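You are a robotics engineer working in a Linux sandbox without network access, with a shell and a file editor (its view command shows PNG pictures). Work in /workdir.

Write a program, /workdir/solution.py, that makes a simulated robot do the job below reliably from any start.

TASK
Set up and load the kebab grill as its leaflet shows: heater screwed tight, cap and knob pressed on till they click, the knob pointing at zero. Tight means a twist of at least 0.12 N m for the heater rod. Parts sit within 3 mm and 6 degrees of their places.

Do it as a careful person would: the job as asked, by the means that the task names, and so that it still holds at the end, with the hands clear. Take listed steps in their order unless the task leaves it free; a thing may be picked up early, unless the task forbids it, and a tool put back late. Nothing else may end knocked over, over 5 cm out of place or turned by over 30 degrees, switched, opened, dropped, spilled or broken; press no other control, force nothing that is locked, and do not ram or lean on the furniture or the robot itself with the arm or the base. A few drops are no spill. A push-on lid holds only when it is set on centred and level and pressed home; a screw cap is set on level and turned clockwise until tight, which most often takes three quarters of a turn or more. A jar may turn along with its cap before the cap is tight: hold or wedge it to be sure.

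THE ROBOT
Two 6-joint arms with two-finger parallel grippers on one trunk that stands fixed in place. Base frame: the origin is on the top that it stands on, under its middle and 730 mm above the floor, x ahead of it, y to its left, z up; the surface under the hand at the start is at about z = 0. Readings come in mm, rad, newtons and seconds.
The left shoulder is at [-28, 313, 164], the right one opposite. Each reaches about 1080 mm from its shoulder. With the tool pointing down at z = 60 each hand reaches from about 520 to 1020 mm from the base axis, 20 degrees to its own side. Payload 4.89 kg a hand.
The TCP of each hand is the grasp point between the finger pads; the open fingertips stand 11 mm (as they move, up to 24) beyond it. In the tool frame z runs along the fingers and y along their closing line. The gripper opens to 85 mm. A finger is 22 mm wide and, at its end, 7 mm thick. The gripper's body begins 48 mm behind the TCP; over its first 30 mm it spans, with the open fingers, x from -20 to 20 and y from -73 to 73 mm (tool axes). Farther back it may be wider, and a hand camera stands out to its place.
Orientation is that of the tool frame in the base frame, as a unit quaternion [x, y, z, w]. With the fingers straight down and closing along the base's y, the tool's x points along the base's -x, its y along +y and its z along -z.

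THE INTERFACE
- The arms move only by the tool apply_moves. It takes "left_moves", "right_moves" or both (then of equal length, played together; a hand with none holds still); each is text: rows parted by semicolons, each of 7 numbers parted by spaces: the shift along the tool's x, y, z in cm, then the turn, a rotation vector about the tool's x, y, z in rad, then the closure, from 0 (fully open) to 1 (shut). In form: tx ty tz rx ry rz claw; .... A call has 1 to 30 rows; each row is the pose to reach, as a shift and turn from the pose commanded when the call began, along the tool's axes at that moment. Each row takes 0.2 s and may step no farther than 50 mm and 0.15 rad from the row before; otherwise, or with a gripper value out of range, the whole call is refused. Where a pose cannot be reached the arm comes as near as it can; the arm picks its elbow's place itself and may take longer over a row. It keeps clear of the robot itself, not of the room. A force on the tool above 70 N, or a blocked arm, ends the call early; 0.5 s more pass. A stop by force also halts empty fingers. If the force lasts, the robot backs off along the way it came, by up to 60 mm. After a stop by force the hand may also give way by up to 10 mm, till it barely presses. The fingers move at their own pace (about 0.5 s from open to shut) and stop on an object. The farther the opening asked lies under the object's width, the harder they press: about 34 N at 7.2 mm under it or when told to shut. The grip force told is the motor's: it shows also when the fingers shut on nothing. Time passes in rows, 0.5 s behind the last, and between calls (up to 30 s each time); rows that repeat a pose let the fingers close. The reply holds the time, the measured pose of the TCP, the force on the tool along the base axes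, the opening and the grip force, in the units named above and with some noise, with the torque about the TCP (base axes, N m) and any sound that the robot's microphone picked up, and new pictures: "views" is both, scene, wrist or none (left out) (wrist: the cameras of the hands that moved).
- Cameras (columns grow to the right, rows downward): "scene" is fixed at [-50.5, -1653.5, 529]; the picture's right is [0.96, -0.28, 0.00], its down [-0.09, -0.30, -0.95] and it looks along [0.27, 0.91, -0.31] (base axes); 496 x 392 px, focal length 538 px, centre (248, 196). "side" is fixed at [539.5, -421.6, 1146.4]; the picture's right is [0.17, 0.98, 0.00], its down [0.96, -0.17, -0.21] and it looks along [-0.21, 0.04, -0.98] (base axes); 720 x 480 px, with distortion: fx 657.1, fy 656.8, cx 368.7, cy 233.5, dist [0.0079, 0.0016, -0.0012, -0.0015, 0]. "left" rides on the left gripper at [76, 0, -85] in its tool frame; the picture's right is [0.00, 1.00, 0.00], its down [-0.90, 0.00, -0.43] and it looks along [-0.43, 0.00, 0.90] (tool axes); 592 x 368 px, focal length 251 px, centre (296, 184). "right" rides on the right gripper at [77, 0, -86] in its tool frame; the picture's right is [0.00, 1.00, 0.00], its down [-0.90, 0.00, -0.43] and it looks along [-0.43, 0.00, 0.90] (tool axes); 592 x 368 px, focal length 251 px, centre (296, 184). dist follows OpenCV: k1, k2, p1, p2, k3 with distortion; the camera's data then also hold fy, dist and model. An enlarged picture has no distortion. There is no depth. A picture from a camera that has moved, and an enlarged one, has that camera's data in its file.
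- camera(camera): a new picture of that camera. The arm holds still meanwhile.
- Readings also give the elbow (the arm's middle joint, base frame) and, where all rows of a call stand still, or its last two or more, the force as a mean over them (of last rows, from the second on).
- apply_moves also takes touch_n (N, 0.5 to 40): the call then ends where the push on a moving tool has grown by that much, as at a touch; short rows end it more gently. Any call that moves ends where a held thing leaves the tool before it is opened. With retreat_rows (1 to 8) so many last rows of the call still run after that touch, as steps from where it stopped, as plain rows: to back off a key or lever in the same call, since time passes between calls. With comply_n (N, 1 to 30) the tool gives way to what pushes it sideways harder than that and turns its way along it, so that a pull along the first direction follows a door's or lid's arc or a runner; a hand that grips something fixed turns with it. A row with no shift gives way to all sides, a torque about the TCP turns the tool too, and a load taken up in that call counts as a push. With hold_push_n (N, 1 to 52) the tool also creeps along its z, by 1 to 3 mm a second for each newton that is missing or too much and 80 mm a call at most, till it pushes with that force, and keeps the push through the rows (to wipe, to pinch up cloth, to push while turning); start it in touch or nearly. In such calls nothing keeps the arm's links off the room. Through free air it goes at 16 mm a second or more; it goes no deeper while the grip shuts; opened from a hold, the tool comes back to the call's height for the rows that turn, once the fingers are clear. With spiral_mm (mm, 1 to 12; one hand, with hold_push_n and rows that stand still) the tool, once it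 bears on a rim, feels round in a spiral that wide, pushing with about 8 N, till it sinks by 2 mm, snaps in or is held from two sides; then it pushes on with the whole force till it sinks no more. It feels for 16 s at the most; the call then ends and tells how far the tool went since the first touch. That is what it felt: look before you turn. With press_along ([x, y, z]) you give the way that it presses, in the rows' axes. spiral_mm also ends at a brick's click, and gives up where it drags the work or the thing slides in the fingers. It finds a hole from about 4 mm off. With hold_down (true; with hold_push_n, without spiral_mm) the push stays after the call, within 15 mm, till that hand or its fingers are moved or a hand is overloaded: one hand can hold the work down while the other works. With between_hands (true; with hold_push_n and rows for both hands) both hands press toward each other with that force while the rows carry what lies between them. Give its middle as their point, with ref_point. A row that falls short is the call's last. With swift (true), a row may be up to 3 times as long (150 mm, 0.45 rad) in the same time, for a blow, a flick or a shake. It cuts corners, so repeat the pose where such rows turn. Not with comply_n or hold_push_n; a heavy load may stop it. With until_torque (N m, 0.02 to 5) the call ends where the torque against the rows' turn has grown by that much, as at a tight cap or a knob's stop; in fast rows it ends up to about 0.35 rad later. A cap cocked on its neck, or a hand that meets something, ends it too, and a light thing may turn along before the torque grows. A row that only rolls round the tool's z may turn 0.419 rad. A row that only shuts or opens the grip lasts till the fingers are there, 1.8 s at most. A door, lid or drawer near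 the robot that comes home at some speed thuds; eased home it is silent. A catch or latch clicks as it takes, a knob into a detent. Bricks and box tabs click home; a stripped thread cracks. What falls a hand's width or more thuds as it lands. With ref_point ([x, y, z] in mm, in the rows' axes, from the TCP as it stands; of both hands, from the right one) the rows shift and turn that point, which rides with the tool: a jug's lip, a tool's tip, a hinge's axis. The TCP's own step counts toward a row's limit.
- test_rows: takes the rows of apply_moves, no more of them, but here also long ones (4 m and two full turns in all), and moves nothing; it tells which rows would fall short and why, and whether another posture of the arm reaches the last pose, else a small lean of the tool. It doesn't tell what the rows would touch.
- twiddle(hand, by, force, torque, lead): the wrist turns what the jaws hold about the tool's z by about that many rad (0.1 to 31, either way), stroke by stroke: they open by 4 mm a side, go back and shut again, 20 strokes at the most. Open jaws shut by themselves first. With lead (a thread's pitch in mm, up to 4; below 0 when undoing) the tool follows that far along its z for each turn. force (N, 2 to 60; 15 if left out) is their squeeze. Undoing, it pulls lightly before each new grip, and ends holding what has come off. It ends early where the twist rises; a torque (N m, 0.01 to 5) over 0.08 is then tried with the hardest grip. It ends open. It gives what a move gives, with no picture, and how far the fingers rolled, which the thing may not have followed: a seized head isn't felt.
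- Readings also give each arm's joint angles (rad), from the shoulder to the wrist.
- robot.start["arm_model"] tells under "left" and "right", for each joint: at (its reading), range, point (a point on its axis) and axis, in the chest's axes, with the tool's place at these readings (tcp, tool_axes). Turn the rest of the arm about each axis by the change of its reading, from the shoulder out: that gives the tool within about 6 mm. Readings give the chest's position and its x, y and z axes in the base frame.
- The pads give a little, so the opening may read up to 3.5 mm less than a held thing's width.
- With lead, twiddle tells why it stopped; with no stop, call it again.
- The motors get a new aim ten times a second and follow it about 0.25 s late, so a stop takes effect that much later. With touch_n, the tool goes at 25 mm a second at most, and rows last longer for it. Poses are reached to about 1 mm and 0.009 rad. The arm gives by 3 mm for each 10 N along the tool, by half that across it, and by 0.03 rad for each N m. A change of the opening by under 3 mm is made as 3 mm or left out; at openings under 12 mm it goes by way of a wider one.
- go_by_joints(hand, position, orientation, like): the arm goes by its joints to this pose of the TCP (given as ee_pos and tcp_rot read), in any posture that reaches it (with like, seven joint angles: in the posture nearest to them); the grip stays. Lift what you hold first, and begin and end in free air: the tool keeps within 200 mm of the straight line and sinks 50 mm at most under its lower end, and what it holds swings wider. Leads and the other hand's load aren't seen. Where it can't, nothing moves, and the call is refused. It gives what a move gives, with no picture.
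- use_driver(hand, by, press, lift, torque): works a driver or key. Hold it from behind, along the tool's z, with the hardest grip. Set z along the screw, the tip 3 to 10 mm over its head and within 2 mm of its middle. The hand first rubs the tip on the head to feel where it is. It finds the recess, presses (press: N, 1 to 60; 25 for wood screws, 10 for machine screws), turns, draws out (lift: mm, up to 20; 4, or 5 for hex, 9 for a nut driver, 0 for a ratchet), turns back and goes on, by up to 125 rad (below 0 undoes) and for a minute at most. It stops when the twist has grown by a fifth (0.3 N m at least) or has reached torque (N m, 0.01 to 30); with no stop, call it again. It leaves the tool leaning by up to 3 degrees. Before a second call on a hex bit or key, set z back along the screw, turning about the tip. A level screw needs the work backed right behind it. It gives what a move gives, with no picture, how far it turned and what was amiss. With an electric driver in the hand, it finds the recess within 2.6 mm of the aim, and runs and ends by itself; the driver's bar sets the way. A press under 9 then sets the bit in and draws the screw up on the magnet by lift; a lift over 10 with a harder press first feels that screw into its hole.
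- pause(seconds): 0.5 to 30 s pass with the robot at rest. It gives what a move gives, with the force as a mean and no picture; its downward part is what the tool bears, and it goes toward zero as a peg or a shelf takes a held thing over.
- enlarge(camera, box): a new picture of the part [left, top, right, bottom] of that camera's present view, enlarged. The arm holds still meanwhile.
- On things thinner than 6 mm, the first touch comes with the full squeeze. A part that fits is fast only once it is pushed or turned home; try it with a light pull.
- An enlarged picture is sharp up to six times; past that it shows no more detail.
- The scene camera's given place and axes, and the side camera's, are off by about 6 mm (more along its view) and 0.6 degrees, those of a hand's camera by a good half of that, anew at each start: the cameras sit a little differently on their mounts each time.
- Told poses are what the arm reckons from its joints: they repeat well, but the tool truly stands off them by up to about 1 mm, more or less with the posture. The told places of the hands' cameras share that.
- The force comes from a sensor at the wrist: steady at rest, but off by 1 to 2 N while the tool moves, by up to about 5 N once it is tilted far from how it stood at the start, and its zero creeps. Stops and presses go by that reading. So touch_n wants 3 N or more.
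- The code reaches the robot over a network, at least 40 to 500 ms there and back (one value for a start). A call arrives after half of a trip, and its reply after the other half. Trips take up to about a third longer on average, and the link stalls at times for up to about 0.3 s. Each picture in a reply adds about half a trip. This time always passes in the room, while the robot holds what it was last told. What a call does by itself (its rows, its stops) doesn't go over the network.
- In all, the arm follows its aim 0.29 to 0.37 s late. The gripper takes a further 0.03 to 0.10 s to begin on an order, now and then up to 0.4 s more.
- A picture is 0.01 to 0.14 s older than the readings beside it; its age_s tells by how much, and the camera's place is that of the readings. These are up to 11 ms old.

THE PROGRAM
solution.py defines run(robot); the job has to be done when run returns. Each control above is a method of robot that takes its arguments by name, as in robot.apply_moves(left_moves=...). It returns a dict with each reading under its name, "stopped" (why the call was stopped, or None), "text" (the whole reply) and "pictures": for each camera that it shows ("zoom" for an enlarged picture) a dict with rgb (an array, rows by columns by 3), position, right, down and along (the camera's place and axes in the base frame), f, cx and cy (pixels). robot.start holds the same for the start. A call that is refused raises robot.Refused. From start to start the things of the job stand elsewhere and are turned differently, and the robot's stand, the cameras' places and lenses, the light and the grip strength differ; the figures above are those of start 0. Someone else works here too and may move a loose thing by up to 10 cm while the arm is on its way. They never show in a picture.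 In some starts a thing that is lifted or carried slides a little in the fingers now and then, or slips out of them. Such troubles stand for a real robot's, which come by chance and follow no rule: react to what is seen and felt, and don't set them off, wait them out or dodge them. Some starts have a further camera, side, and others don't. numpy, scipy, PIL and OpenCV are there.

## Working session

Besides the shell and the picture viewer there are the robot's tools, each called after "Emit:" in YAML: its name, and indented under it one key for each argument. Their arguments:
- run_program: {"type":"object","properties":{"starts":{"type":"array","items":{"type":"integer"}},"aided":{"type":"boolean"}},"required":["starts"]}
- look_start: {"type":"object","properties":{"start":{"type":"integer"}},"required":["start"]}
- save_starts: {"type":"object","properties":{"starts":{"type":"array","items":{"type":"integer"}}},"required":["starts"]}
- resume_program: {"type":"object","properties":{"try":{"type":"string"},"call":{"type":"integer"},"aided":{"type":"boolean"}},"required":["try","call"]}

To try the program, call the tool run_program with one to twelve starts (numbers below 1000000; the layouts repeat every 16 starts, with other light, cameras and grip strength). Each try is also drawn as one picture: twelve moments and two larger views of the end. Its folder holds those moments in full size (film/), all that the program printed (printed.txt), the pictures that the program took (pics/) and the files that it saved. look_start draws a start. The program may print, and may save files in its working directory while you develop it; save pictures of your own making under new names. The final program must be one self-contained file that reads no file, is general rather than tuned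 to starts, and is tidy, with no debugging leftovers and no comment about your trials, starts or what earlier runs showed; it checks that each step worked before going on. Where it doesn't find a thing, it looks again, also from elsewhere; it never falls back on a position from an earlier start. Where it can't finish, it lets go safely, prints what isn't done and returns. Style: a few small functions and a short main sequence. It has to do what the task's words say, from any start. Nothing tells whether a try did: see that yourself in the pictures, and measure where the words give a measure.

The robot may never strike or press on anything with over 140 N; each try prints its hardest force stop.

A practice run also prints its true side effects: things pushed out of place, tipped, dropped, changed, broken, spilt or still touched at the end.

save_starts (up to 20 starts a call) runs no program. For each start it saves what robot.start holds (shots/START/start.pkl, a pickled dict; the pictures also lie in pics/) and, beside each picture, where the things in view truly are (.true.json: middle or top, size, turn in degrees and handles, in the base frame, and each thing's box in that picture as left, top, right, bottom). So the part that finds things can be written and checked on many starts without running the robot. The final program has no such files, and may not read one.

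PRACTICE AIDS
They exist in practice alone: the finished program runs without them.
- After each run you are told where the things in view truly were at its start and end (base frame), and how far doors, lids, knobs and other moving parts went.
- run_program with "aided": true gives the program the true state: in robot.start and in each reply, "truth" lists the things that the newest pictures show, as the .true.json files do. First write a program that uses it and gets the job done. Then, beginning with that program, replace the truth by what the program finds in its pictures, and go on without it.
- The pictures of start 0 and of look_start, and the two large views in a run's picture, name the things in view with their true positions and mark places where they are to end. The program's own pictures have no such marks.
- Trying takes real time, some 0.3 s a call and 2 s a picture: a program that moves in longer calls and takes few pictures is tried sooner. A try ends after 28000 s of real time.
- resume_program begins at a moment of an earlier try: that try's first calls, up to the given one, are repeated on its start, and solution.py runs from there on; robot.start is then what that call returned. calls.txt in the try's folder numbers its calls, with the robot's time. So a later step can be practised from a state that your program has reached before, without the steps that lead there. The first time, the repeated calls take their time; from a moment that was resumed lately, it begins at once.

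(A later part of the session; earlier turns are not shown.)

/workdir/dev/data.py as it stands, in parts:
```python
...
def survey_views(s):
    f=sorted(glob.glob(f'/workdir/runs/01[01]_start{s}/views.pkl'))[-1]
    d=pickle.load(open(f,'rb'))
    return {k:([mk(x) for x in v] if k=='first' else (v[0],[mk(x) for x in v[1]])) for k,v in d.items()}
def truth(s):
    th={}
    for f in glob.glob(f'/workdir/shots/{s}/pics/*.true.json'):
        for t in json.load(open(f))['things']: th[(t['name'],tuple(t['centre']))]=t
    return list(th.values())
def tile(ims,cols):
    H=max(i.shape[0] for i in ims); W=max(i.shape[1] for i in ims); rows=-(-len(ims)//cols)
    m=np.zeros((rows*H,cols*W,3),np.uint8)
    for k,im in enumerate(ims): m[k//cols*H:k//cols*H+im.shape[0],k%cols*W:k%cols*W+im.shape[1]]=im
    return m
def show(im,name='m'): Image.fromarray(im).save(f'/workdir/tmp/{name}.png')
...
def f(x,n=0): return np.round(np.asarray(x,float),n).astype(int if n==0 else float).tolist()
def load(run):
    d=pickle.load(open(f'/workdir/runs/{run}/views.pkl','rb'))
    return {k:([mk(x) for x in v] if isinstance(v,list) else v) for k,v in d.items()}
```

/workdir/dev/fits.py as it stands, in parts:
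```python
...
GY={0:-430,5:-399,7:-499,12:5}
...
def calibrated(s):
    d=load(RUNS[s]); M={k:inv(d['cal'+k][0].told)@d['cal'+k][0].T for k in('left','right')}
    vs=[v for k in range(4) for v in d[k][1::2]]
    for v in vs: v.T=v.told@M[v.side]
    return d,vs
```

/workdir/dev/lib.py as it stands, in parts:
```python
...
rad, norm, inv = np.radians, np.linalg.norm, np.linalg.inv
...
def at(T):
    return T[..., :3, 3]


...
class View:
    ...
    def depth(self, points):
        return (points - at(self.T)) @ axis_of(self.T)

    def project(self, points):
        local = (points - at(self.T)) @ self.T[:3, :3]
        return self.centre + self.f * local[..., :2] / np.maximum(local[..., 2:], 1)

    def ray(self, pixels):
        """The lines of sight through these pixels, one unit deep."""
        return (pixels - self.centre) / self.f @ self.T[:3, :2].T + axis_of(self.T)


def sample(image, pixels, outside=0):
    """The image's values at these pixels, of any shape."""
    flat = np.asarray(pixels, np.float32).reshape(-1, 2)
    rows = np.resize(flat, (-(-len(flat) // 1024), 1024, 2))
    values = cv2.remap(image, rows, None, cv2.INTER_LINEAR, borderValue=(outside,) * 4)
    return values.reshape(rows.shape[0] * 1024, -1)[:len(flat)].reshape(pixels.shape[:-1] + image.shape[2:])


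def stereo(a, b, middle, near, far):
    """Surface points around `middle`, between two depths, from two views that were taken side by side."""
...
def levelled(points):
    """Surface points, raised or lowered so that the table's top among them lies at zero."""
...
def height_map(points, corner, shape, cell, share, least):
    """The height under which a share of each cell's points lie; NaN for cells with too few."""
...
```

```bash
cd /workdir && cat dev/build.sh dev/log.py dev/m_collect.py dev/data.py dev/fits.py dev/mont.py
```

```text
#!/bin/bash
# usage: build.sh [extra files...]  -> solution.py
cd /workdir; cat src/[0-8]*.py "$@" > solution.py; cat src/[0-8]*.py > dev/lib.py

import time as _time, re as _re
_LOG=open('log.txt','w')
def note(*a):
    print(*[np.round(x,2).tolist() if isinstance(x,(np.ndarray,float)) else x for x in a],file=_LOG,flush=True)
class Logged:
    def __init__(self,robot): self.r,self.start,self.Refused,self.n=robot,robot.start,robot.Refused,0
    def __getattr__(self,name):
        def call(**k):
            self.n+=1
            side=next((s for s in('left','right') if s+'_moves' in k),k.get('hand',k.get('camera')))
            opts={a:b for a,b in k.items() if not a.endswith('_moves') and a not in('hand','camera','views')}
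            try: r=getattr(self.r,name)(**k)
            except self.Refused as e:
                self.n-=1; note('REFUSED',name,e); raise
            line=f'#{self.n} {name} {side or ""} {opts or ""}'
            if side and side+'_ee_pos' in r:
                rows=k.get(side+'_moves','').split(';')
                line+=f" rows={len(rows)} last=[{' '.join('%.2f'%float(v) for v in rows[-1].split())}] t={r['clock']} p={r[side+'_ee_pos']} q={[round(v,2) for i,v in enumerate(r[side+'_joint angles']) if i!=2]} F={r[side+'_ft_force']} M={r[side+'_torque']} o={r[side+'_opening']} g={r[side+'_gripper_force']}"
            known=('left joints','right joints','clock','left_','right_','chest','pictures','picture')
            rest=[l for l in r.get('text','').split('\n') if l.strip() and not l.startswith(known)] if name not in('camera','enlarge') else []
            note(line,'|',' / '.join(rest)[:500])
            return r
        return call

import pickle, time
HAND={0:dict(heater=(406,396,80),cap=(411,260,15),knob=(474,221,10),tube=(543,288,65)),
      5:dict(heater=(414,366,80),cap=(341,295,20),knob=(399,159,20),tube=(186,510,23)),
      7:dict(heater=(417,351,80),cap=(419,216,20),knob=(450,145,20),tube=(206,222,30)),
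      12:dict(heater=(409,358,80),cap=(587,224,15),knob=(356,227,13),tube=(385,308,75))}
def run(robot):
    tr=robot.start['truth']
    g=np.array([t for t in tr if t['name']=='grill base'][0]['centre'])+32.5*X; gy=g[1]
    s={-430:0,-399:5,-499:7,5:12}[int(gy)]
    w=World(Logged(robot)); out={}; w.grill=Part(GRILL,shift(g*(1,1,0)))
    w.bounds[1,1]=max(gy+900,540)
    for arm in w.arms: arm.glide(shift(100*Z)@arm.T, 30)
    for arm in w.arms: arm.travel(np.array([arm.q[0], 0.05, 0.9, 0.95, np.pi / 2, arm.q[0]]))
    far=w.left if gy<-300 else w.right
    for k,dy in enumerate((390,130,-130,-390)):
        arm=far if dy>0 else w.right
        if arm is w.right: w.left.rest()
        m=np.array([320,gy+dy,0.])
        arm,v=w.look(m,560,[None,740],[arm],70,lambda s: 12*(1+s[:,2,2])+8*(1-np.abs(s[:,0,0])))
        w.scan(v[0],v[2],m); w.scan(v[1],v[3],m); out[k]=v
    w.map_room(); out['room']=w.room.heights
    def save(): pickle.dump({k:([x.__dict__ for x in v] if isinstance(v,list) else v) for k,v in out.items()},open('views.pkl','wb'))
    for arm in (w.right,w.left):
        arm.other.rest()
        t=time.time()
        out['cal'+arm.side]=w.calibrate(arm); save()
        print(arm.side,at(arm.mount).round(1),np.degrees(rotvec(arm.mount)).round(2),round(time.time()-t))
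    todo=[(n,np.add(p,gy*Y)) for n,p in HAND[s].items()]
    todo+=[(f'cup{i}',np.array(t['centre'])) for i,t in enumerate(tr) if t['name']=='drip cup'][:3]
    todo+=[('grill',g*(1,1,0)+60*Z),('panel',g*(1,1,0)+(-141,0,40))]
    todo+=[(f'skewer{i}',np.array(t['centre'])) for i,t in enumerate(tr) if t['name']=='lamb skewer'][:4]
    for n,p in todo:
        arm=w.left if p[1]>-150 else w.right
        try:
            arm.other.rest()
            _,v=w.look(p,250,[200 if n[:3] in('cup','cap','kno','pan') else 320],[arm])
            if n[:3] not in ('ske',) and n not in ('cup1',):
                v+=w.look(p,250,[200 if n[:3] in('cup','cap','kno','pan') else 320],[arm],0,lambda s:12*np.abs(s[:,2,2]+0.8))[1]
            out[n]=v
        except Trouble as e: print(n,str(e)[:150])
        save()
import sys,glob,pickle,json,time; sys.path.insert(0,'/workdir/dev')
from lib import *
from PIL import Image
np.set_printoptions(precision=2,suppress=True,linewidth=160)
def mk(d):
    v=View.__new__(View); v.__dict__.update(d); v.cache={}; return v
def survey_views(s):
    f=sorted(glob.glob(f'/workdir/runs/01[01]_start{s}/views.pkl'))[-1]
    d=pickle.load(open(f,'rb'))
    return {k:([mk(x) for x in v] if k=='first' else (v[0],[mk(x) for x in v[1]])) for k,v in d.items()}
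def truth(s):
    th={}
    for f in glob.glob(f'/workdir/shots/{s}/pics/*.true.json'):
        for t in json.load(open(f))['things']: th[(t['name'],tuple(t['centre']))]=t
    return list(th.values())
def tile(ims,cols):
    H=max(i.shape[0] for i in ims); W=max(i.shape[1] for i in ims); rows=-(-len(ims)//cols)
    m=np.zeros((rows*H,cols*W,3),np.uint8)
    for k,im in enumerate(ims): m[k//cols*H:k//cols*H+im.shape[0],k%cols*W:k%cols*W+im.shape[1]]=im
    return m
def show(im,name='m'): Image.fromarray(im).save(f'/workdir/tmp/{name}.png')
def overlay(view,parts,scale=1,color=(0,255,255),paints=False,dens=2):
    im=cv2.resize(view.rgb,None,fx=scale,fy=scale,interpolation=cv2.INTER_CUBIC)
    for p in parts:
        m=p.kind.marks(apply(inv(p.T),at(view.T)[None])[0],dens)
        uv=((view.project(apply(p.T,m[:,:3]))+0.5)*scale).astype(int)
        for (u,v),c in zip(uv,m[:,7]):
            if 0<=u<im.shape[1] and 0<=v<im.shape[0] and (c<0 or paints): im[v,u]=color if c<0 else (255,255,0)
    return im
def tiltof(T): return round(float(np.degrees(np.arccos(np.clip(T[2,2],-1,1)))))
def f(x,n=0): return np.round(np.asarray(x,float),n).astype(int if n==0 else float).tolist()
def load(run):
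    d=pickle.load(open(f'/workdir/runs/{run}/views.pkl','rb'))
    return {k:([mk(x) for x in v] if isinstance(v,list) else v) for k,v in d.items()}
from data import *
RUNS={0:'014_start0',5:'013_start5',7:'014_start7',12:'014_start12'}
HAND={0:dict(heater=(406,396,80),cap=(411,260,15),knob=(474,221,10),tube=(543,288,65)),
      5:dict(heater=(414,366,80),cap=(341,295,20),knob=(399,159,20),tube=(186,510,23)),
      7:dict(heater=(417,351,80),cap=(419,216,20),knob=(450,145,20),tube=(206,222,30)),
      12:dict(heater=(409,358,80),cap=(587,224,15),knob=(356,227,13),tube=(385,308,75))}
GY={0:-430,5:-399,7:-499,12:5}
def lying(kind,n): return shift(kind.radius*Z)@turn(Z,circle(n))@turn(Y,np.pi/2)@inv(kind.middle)
def cases(name,kind):
    out=[]
    for s,r in RUNS.items():
        d=load(r)
        if name=='cup':
            todo=[(k,np.array(truth_order(s,k))) for k in d if str(k).startswith('cup')]
        else: todo=[(name,np.add(HAND[s][name],GY[s]*Y))]
        for k,c in todo:
            if k not in d: continue
            lie=(name,s) in(('tube',5),('tube',7),('knob',12))
            sp=c*(1,1,0)+grid(np.arange(-15,16,3.),np.arange(-15,16,3.),[0,10])
            p=search(kind,lying(kind,48) if lie else [np.eye(4)],sp,d[k],1)[0]
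            out.append((s,k,refine(p,d[k],6,0.12,rounds=6),d[k]))
    return out
def truth_order(s,k):
    return pickle.load(open('/workdir/tmp/tr.pkl','rb'))[s][k]
def crop(v,parts,size=440,w=None,**k):
    p=parts[0]; c=v.project(p.middle); w=w or max(p.kind.length*.55,p.kind.radius*1.5); sc=size/(2*w*v.f/v.depth(p.middle))
    im=np.pad(overlay(v,parts,sc,**k),((size,size),(size,size),(0,0))); c=(c*sc).astype(int)+size
    return im[c[1]-size//2:c[1]+size//2,c[0]-size//2:c[0]+size//2]
def tune(name,make,p0,steps,cs,free=(1,1,1,1,1,0),iters=3):
    p=dict(p0)
    def total(p):
        k=make(**p); return np.mean([Match(Part(k,c[2].T),c[3],0.25,density=2)(c[2].T[None])[0] for c in cs])
    for it in range(iters):
        for key,st in steps.items():
            vals=p[key]+st*np.arange(-4,5)
            sc=[total({**p,key:v}) for v in vals]; p[key]=round(float(vals[np.argmax(sc)]),2)
        cs=[(s,k,refine(Part(make(**p),q.T),vs,2,0.04,free=free),vs) for s,k,q,vs in cs]
        print(name,p,f(total(p),3))
    for s,k,q,vs in cs: print('  ',s,k,f(at(q.T),1),f(axis_of(q.T),3),f(q.score,2))
    return cs
def calibrated(s):
    d=load(RUNS[s]); M={k:inv(d['cal'+k][0].told)@d['cal'+k][0].T for k in('left','right')}
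    vs=[v for k in range(4) for v in d[k][1::2]]
    for v in vs: v.T=v.told@M[v.side]
    return d,vs
import sys, numpy as np, cv2
from PIL import Image
# usage: mont.py out cols [-r] [-s scale] files...
a=sys.argv[1:]; out=a.pop(0); cols=int(a.pop(0)); rot=False; sc=1.0
while a[0].startswith('-'):
    o=a.pop(0)
    if o=='-r': rot=True
    if o=='-s': sc=float(a.pop(0))
ims=[]
for f in a:
    im=np.array(Image.open(f).convert('RGB'))
    if rot: im=im[::-1,::-1].copy()
    if sc!=1: im=cv2.resize(im,None,fx=sc,fy=sc,interpolation=cv2.INTER_AREA if sc<1 else cv2.INTER_CUBIC)
    cv2.putText(im,f.split('/')[-1].replace('.png',''),(4,14),0,0.45,(255,255,0),1)
    ims.append(im)
H=max(i.shape[0] for i in ims); W=max(i.shape[1] for i in ims)
rows=(len(ims)+cols-1)//cols
m=np.zeros((rows*H,cols*W,3),np.uint8)
for k,im in enumerate(ims):
    m[k//cols*H:k//cols*H+im.shape[0],k%cols*W:k%cols*W+im.shape[1]]=im
Image.fromarray(m).save(out)
```

View /workdir/start0/pics/000_side.png

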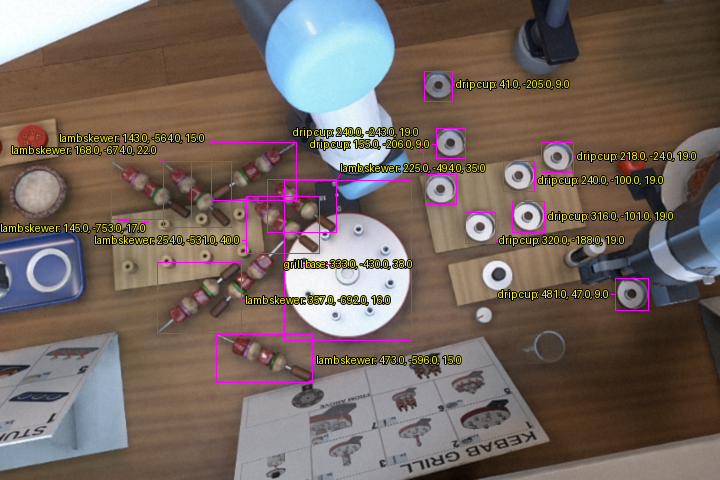

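View /workdir/start0/pics/000_scene.png

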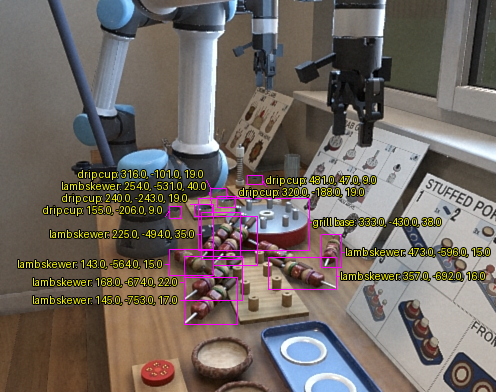

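```bash
cd /workdir && cat dev/m_survey.py; ls runs; ls runs/014_start0; ls tmp | head -80; head -c 1500 runs/014_start0/log.txt; python3 - <<'E'
import pickle
d=pickle.load(open('shots/0/start.pkl','rb')); print(d.keys()); print(d['text'][:1500] if 'text' in d else '')
E
```

```text
import pickle, time
def run(robot):
    gy=[t for t in robot.start['truth'] if t['name']=='grill base'][0]['centre'][1]
    w=World(robot); out={}
    for arm in w.arms:
        arm.glide(shift(100*Z)@arm.T, 30)
    for arm in w.arms:
        arm.travel(folded(arm.q[0]))
    w.call('pause',seconds=0.5)
    out['first']=[arm.photo() for arm in w.arms]
    w.room=Relief(np.full((100,250),300.),(-200,-1400),10,80); w.room.heights[:]=300
    h=np.full((100,250),300.); c=grid(np.arange(100)*10-200,np.arange(250)*10-1400).reshape(100,250,2)
    for a in w.arms: h[norm(c-a.base[:2],axis=-1)<290]=0
    w.room=Relief(h,(-200,-1400),10,80)
    far=w.arms[0] if gy+300<0 else w.arms[1]
    for k,dy in enumerate((390,130,-130,-390)):
        arms=[far] if dy>0 else [w.arms[1]]
        if dy==-130 and far.side=='left': far.travel(folded(0.3))
        if k==0 and far.side=='right': w.arms[0].travel(folded(-0.2))
        try:
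            t=time.time()
            arm,v=w.look(np.array([320,gy+dy,0.]),560,740,arms,base=70,across=X,wide=True)
            out[k]=(arm.side,v); print(k,arm.side,arm.q.round(2),at(v[0].T).round(),round(time.time()-t,1))
        except Trouble as e: print(k,e)
    for v in out['first']+sum([out[k][1] for k in range(4) if k in out],[]): pass
    pickle.dump({k:([x.__dict__ for x in v] if k=='first' else (v[0],[x.__dict__ for x in v[1]])) for k,v in out.items()},open('views.pkl','wb'))
002_start12
003_start12
004_start12
005_start0
006_start12
007_start0
007_start12
007_start15
007_start4
008_start15
009_start0
009_start15
010_start1
010_start2
010_start3
010_start7
011_start0
011_start10
011_start11
011_start12
011_start13
011_start14
011_start15
011_start4
011_start5
011_start6
011_start8
011_start9
012_start0
012_start12
012_start5
012_start7
013_start0
013_start5
014_start0
014_start12
014_start7
calls.txt
film
film.png
log.txt
pics
printed.txt
solution.py
views.pkl
flat.pkl
m.png
m2.png
mont.py
o0.png
o1.png
o2.png
o3.png
side0.png
side1.png
side2.png
side3.png
sk.pkl
t.py
t2.py
tr.pkl
tr.py
#1 apply_moves left  rows=4 last=[0.00 0.00 -10.00 0.00 0.00 -0.00 0.00] t=1.6 p=[466.8, -87.9, 445.9] q=[0.69, 0.41, 0.82, 1.22, 1.57, 0.69] F=[-0.1, 0.7, -1.6] M=[-0.1, -0.01, -0.02] o=85.2 g=0.0 | 
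#2 apply_moves right  rows=4 last=[0.00 -0.02 -10.00 -0.00 -0.00 -0.00 0.00] t=3.3 p=[351.1, -889.6, 459.3] q=[-1.26, 0.14, 1.13, 1.27, 1.57, -1.26] F=[-0.1, 0.2, -0.3] M=[-0.04, -0.02, -0.02] o=85.2 g=0.0 | 
#3 apply_moves left  rows=10 last=[15.16 12.51 -12.86 0.00 0.00 0.00 0.00] t=6.0 p=[314.6, 37.4, 574.7] q=[0.69, 0.05, 0.9, 0.95, 1.57, 0.69] F=[0.4, 0.3, -0.5] M=[-0.04, 0.06, -0.02] o=85.2 g=0.2 | 
#4 apply_moves right  rows=7 last=[2.87 9.13 -11.55 -0.00 -0.00 0.00 0.00] t=8.1 p=[321.7, -797.5, 574.4] q=[-1.26, 0.04, 0.91, 0.95, 1.57, -1.26] F=[0.8, 0.0, -0.5] M=[-0.02, 0.12, -0.01] o=85.2 g=0.2 | 
#5 apply_moves left  rows=16 last=[3.01 -13.01 11.70 -0.20 0.20 1.56 0.00] t=12.1 p=[284.3, -93.0, 457.2] q=[0.98, 0.34, 0.85, 0.97, 1.71, -0.58] F=[0.4, 0.4, -0.8] M=[-0.03, 0.06, 0.0] o=85.2 g=0.0 | 
#6 pause  {'seconds': 0.5} | 
#7 camera left  | 
#8 enlarge left {'box': [143, 30, 482, 240]} | 
#9 apply_moves left  rows=5 last=[0.03 7.06 -0.01 0.00 0.00 -0.00 0.00] t=15.0 p=[355.5, -92.5, 457.5] q=[0.89, 0.42, 0.73, 0.95, 1.73, -0.67] F=[-0.4, -0.1, -0.6] M=[0.0, -0.06, -0.02] o=85.2 g=0.1 | 
#10 pause  {'seconds': 0.5} | 
#11 camera left  | 
#12 enlarge left {'box': [111, 30, 449, 241]} | 
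#13 apply_moves left  rows=30 last=[-14.95 0.03 -3.85 -0.78 0.00 3.04 0.00] t=23.6 pdict_keys(['stopped', 'text', 'clock', 'left_ee_pos', 'left_tcp_rot', 'left_ft_force', 'left_torque', 'left_opening', 'left_gripper_force', 'left_joint angles', 'left_elbow', 'right_ee_pos', 'right_tcp_rot', 'right_ft_force', 'right_torque', 'right_opening', 'right_gripper_force', 'right_joint angles', 'right_elbow', 'chest position', 'chest axes', 'pictures', 'arm_model'])
clock: 0.0
left_ee_pos: [466.6, -87.8, 345.7]
left_tcp_rot: [-0.001, 1.0, 0.0, 0.0]
left_ft_force: [0.0, 0.0, 0.0]
left_torque: [0.0, 0.0, 0.0]
left_opening: 85.2
left_gripper_force: 0.1
left_joint angles: [0.688, 0.349, 0.0, 1.159, 1.508, 1.571, 0.689]
left_elbow: [167.9, 322.1, 563.1]
right_ee_pos: [351.5, -889.7, 358.9]
right_tcp_rot: [0.0, 1.0, -0.001, 0.0]
right_ft_force: [0.0, 0.0, 0.0]
right_torque: [0.0, 0.0, 0.0]
right_opening: 85.2
right_gripper_force: 0.2
right_joint angles: [-1.262, 0.103, 0.0, 1.431, 1.538, 1.571, -1.262]
right_elbow: [80.0, -459.0, 587.0]
chest position: [-0.0, -0.0, 163.9]
chest axes: [[1.0, 0.0004, 0.0], [-0.0004, 1.0, 0.0], [0.0, 0.0, 1.0]]
```

```bash
cd /workdir && cat > tmp/t.py <<'E'
import sys; sys.path.insert(0,'dev')
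from data import *
# top-down mosaics of the 16 layouts from survey views
def mosaic(s,sc=0.62):
    d=survey_views(s); vs=[v for k in range(4) if k in d for v in d[k][1] if v.f>300]
    g=[t for t in truth(s) if t['name']=='grill base'][0]['centre']
    ys=g[1]+np.arange(620,-620,-1/sc); xs=np.arange(700,-60,-1/sc)
    P=np.zeros((len(xs),len(ys),3)); P[...,0]=xs[:,None]; P[...,1]=ys[None]; P[...,2]=15
    best=np.full(P.shape[:2],1e9); im=np.zeros(P.shape,np.uint8)
    for v in vs:
        uv=v.project(P); ok=sample(v.hidden,uv,1)==0; dist=norm(P-at(v.T),axis=-1)
        m=ok&(dist<best); im[m]=sample(v.rgb,uv)[m]; best[m]=dist[m]
    cv2.putText(im,f'{s} g=({g[0]+32:.0f},{g[1]:.0f})',(5,20),0,0.6,(255,255,0),2)
    return im
for k in range(2): show(tile([mosaic(s) for s in range(8*k,8*k+8)],2),f'lay{k}')
E
python3 tmp/t.py
```

```text
(no output)
```

View /workdir/tmp/lay0.png

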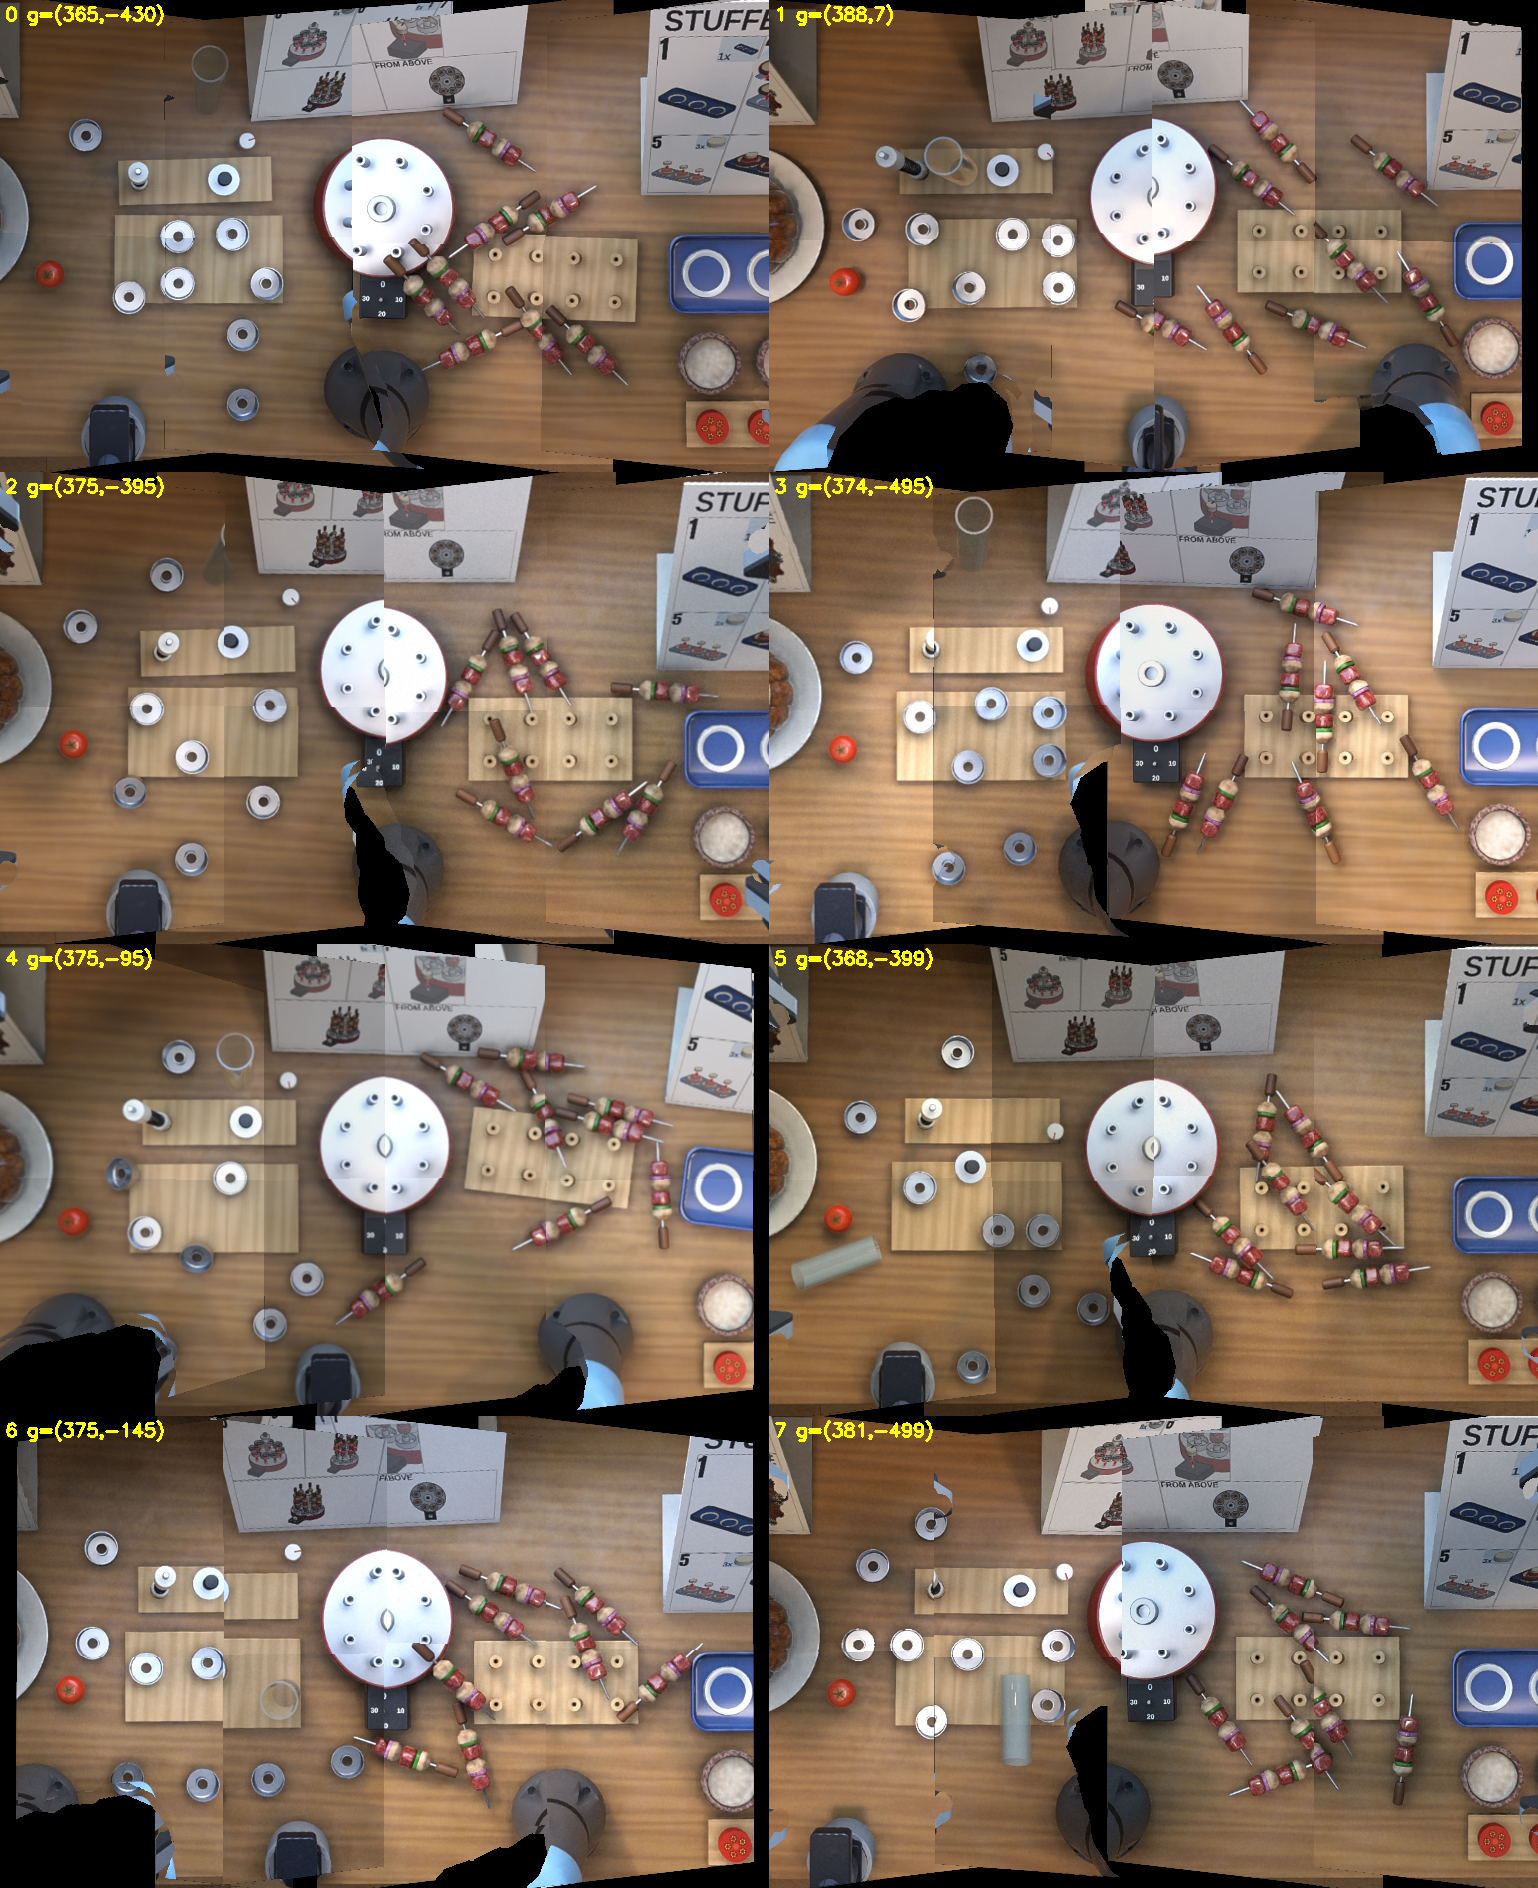

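View /workdir/tmp/lay1.png

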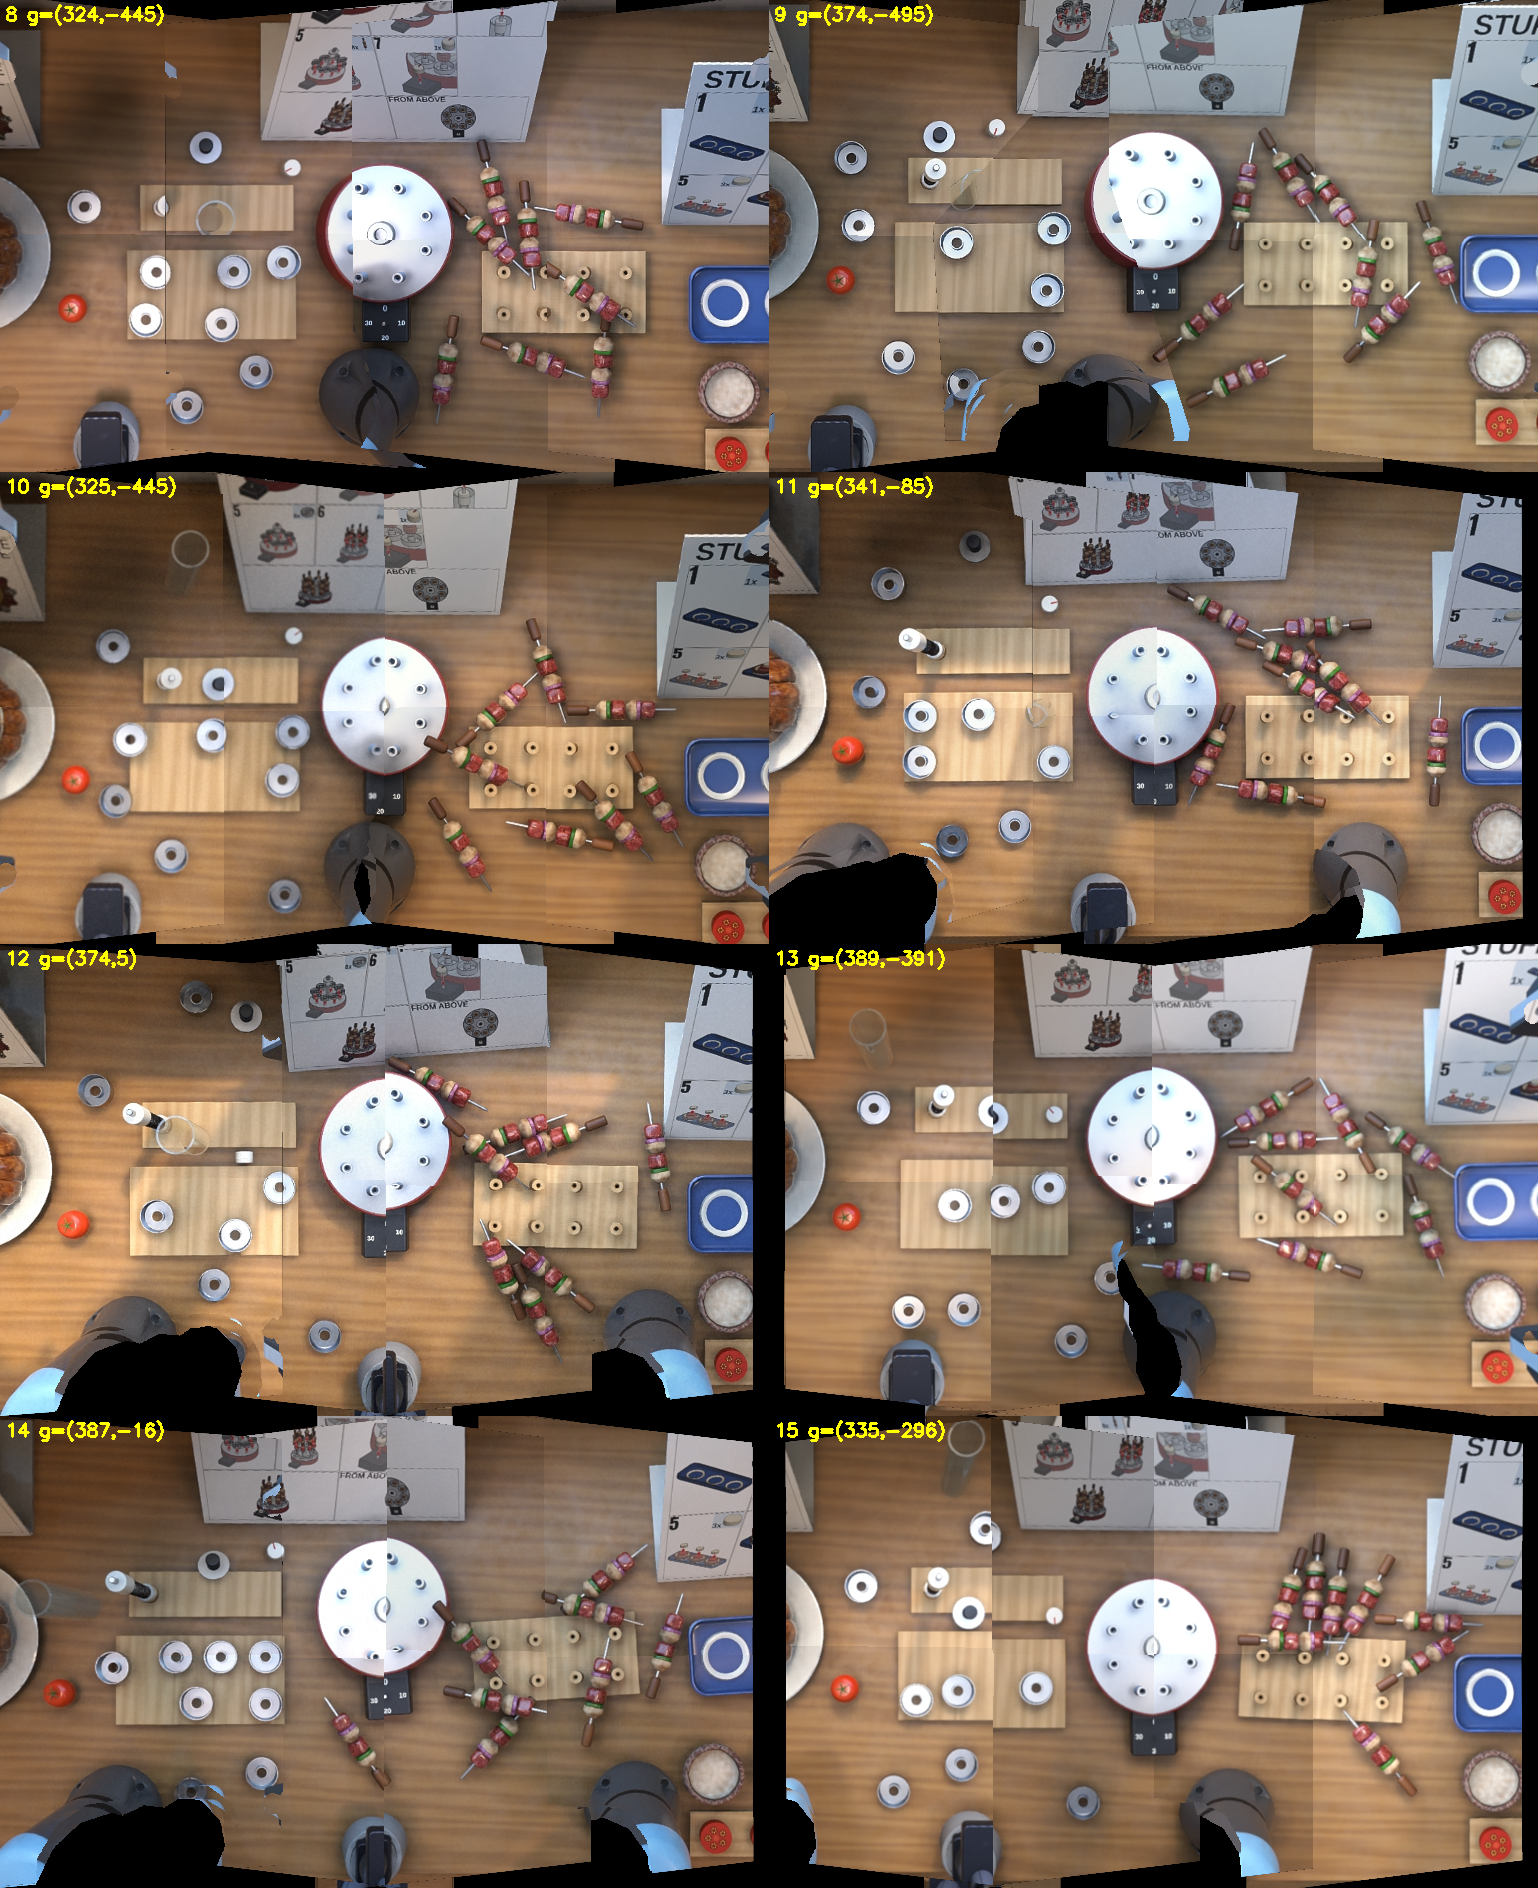

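```bash
cd /workdir && cat > tmp/t.py <<'E'
import sys; sys.path.insert(0,'dev')
from fits import *
ims=[]
def col(h):
    im=cv2.applyColorMap(np.uint8(np.clip((np.nan_to_num(h)+8)*5,0,255)),cv2.COLORMAP_TURBO)[...,::-1].copy(); im[np.isnan(h)]=0
    return im[::-1,::-1]
for s in (0,12):
    d,vs=calibrated(s); gy=GY[s]
    pts=[]
    for k,dy in enumerate((390,130,-130,-390)):
        m=np.array([320,gy+dy,0.]); a,b=vs[2*k:2*k+2]
        pts.append(levelled(stereo(a,b,m,0.4*a.depth(m),a.depth(m)+80)))
    h=height_map(np.vstack(pts),(-60,gy-620),(180,310),4,0.5,2)
    ims.append(cv2.resize(col(h),None,fx=2.5,fy=2.5,interpolation=0))
    pts=[]
    for k in d:
        if str(k).startswith(('skewer','cup','knob','cap')):
            a,b=d[k][:2]; r=a.ray(np.array(a.rgb.shape[1::-1])/2); m=at(a.T)+r*(20-at(a.T)[2])/r[2]
            p=stereo(a,b,m,0.55*a.depth(m),a.depth(m)+m[2]+40); pts.append(p)
            print(s,k,len(p),f(np.percentile(p[:,2],[5,20,50]),1))
    h=height_map(np.vstack(pts),(-60,gy-620),(180,310),4,0.5,6)
    ims.append(cv2.resize(col(h),None,fx=2.5,fy=2.5,interpolation=0))
show(tile(ims,2))
E
python3 tmp/t.py
```

```text
0 cap 167025 [1.7, 8.5, 10.2]
0 knob 175504 [0.5, 2.2, 9.5]
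0 cup1 162236 [-1.1, 2.3, 9.8]
0 cup3 138007 [-1.6, 0.9, 3.0]
0 cup5 128061 [-2.3, -0.8, 0.7]
0 skewer2 184255 [-3.6, -0.1, 4.1]
0 skewer4 178786 [0.7, 2.4, 7.4]
0 skewer6 165805 [-3.9, 2.6, 23.6]
0 skewer8 175832 [-1.5, 4.3, 17.3]
12 cap 117524 [-6.0, -2.1, 1.6]
12 knob 175331 [1.1, 6.9, 9.9]
12 cup1 102129 [-9.7, 1.6, 9.5]
12 cup3 141848 [-1.1, 1.9, 8.4]
12 cup5 125241 [0.2, 4.3, 12.5]
12 skewer2 189275 [-1.7, 1.5, 6.2]
12 skewer4 189520 [-4.9, 0.8, 8.8]
12 skewer6 169986 [-2.3, 0.9, 5.0]
12 skewer8 149812 [-4.1, 4.5, 10.8]
```

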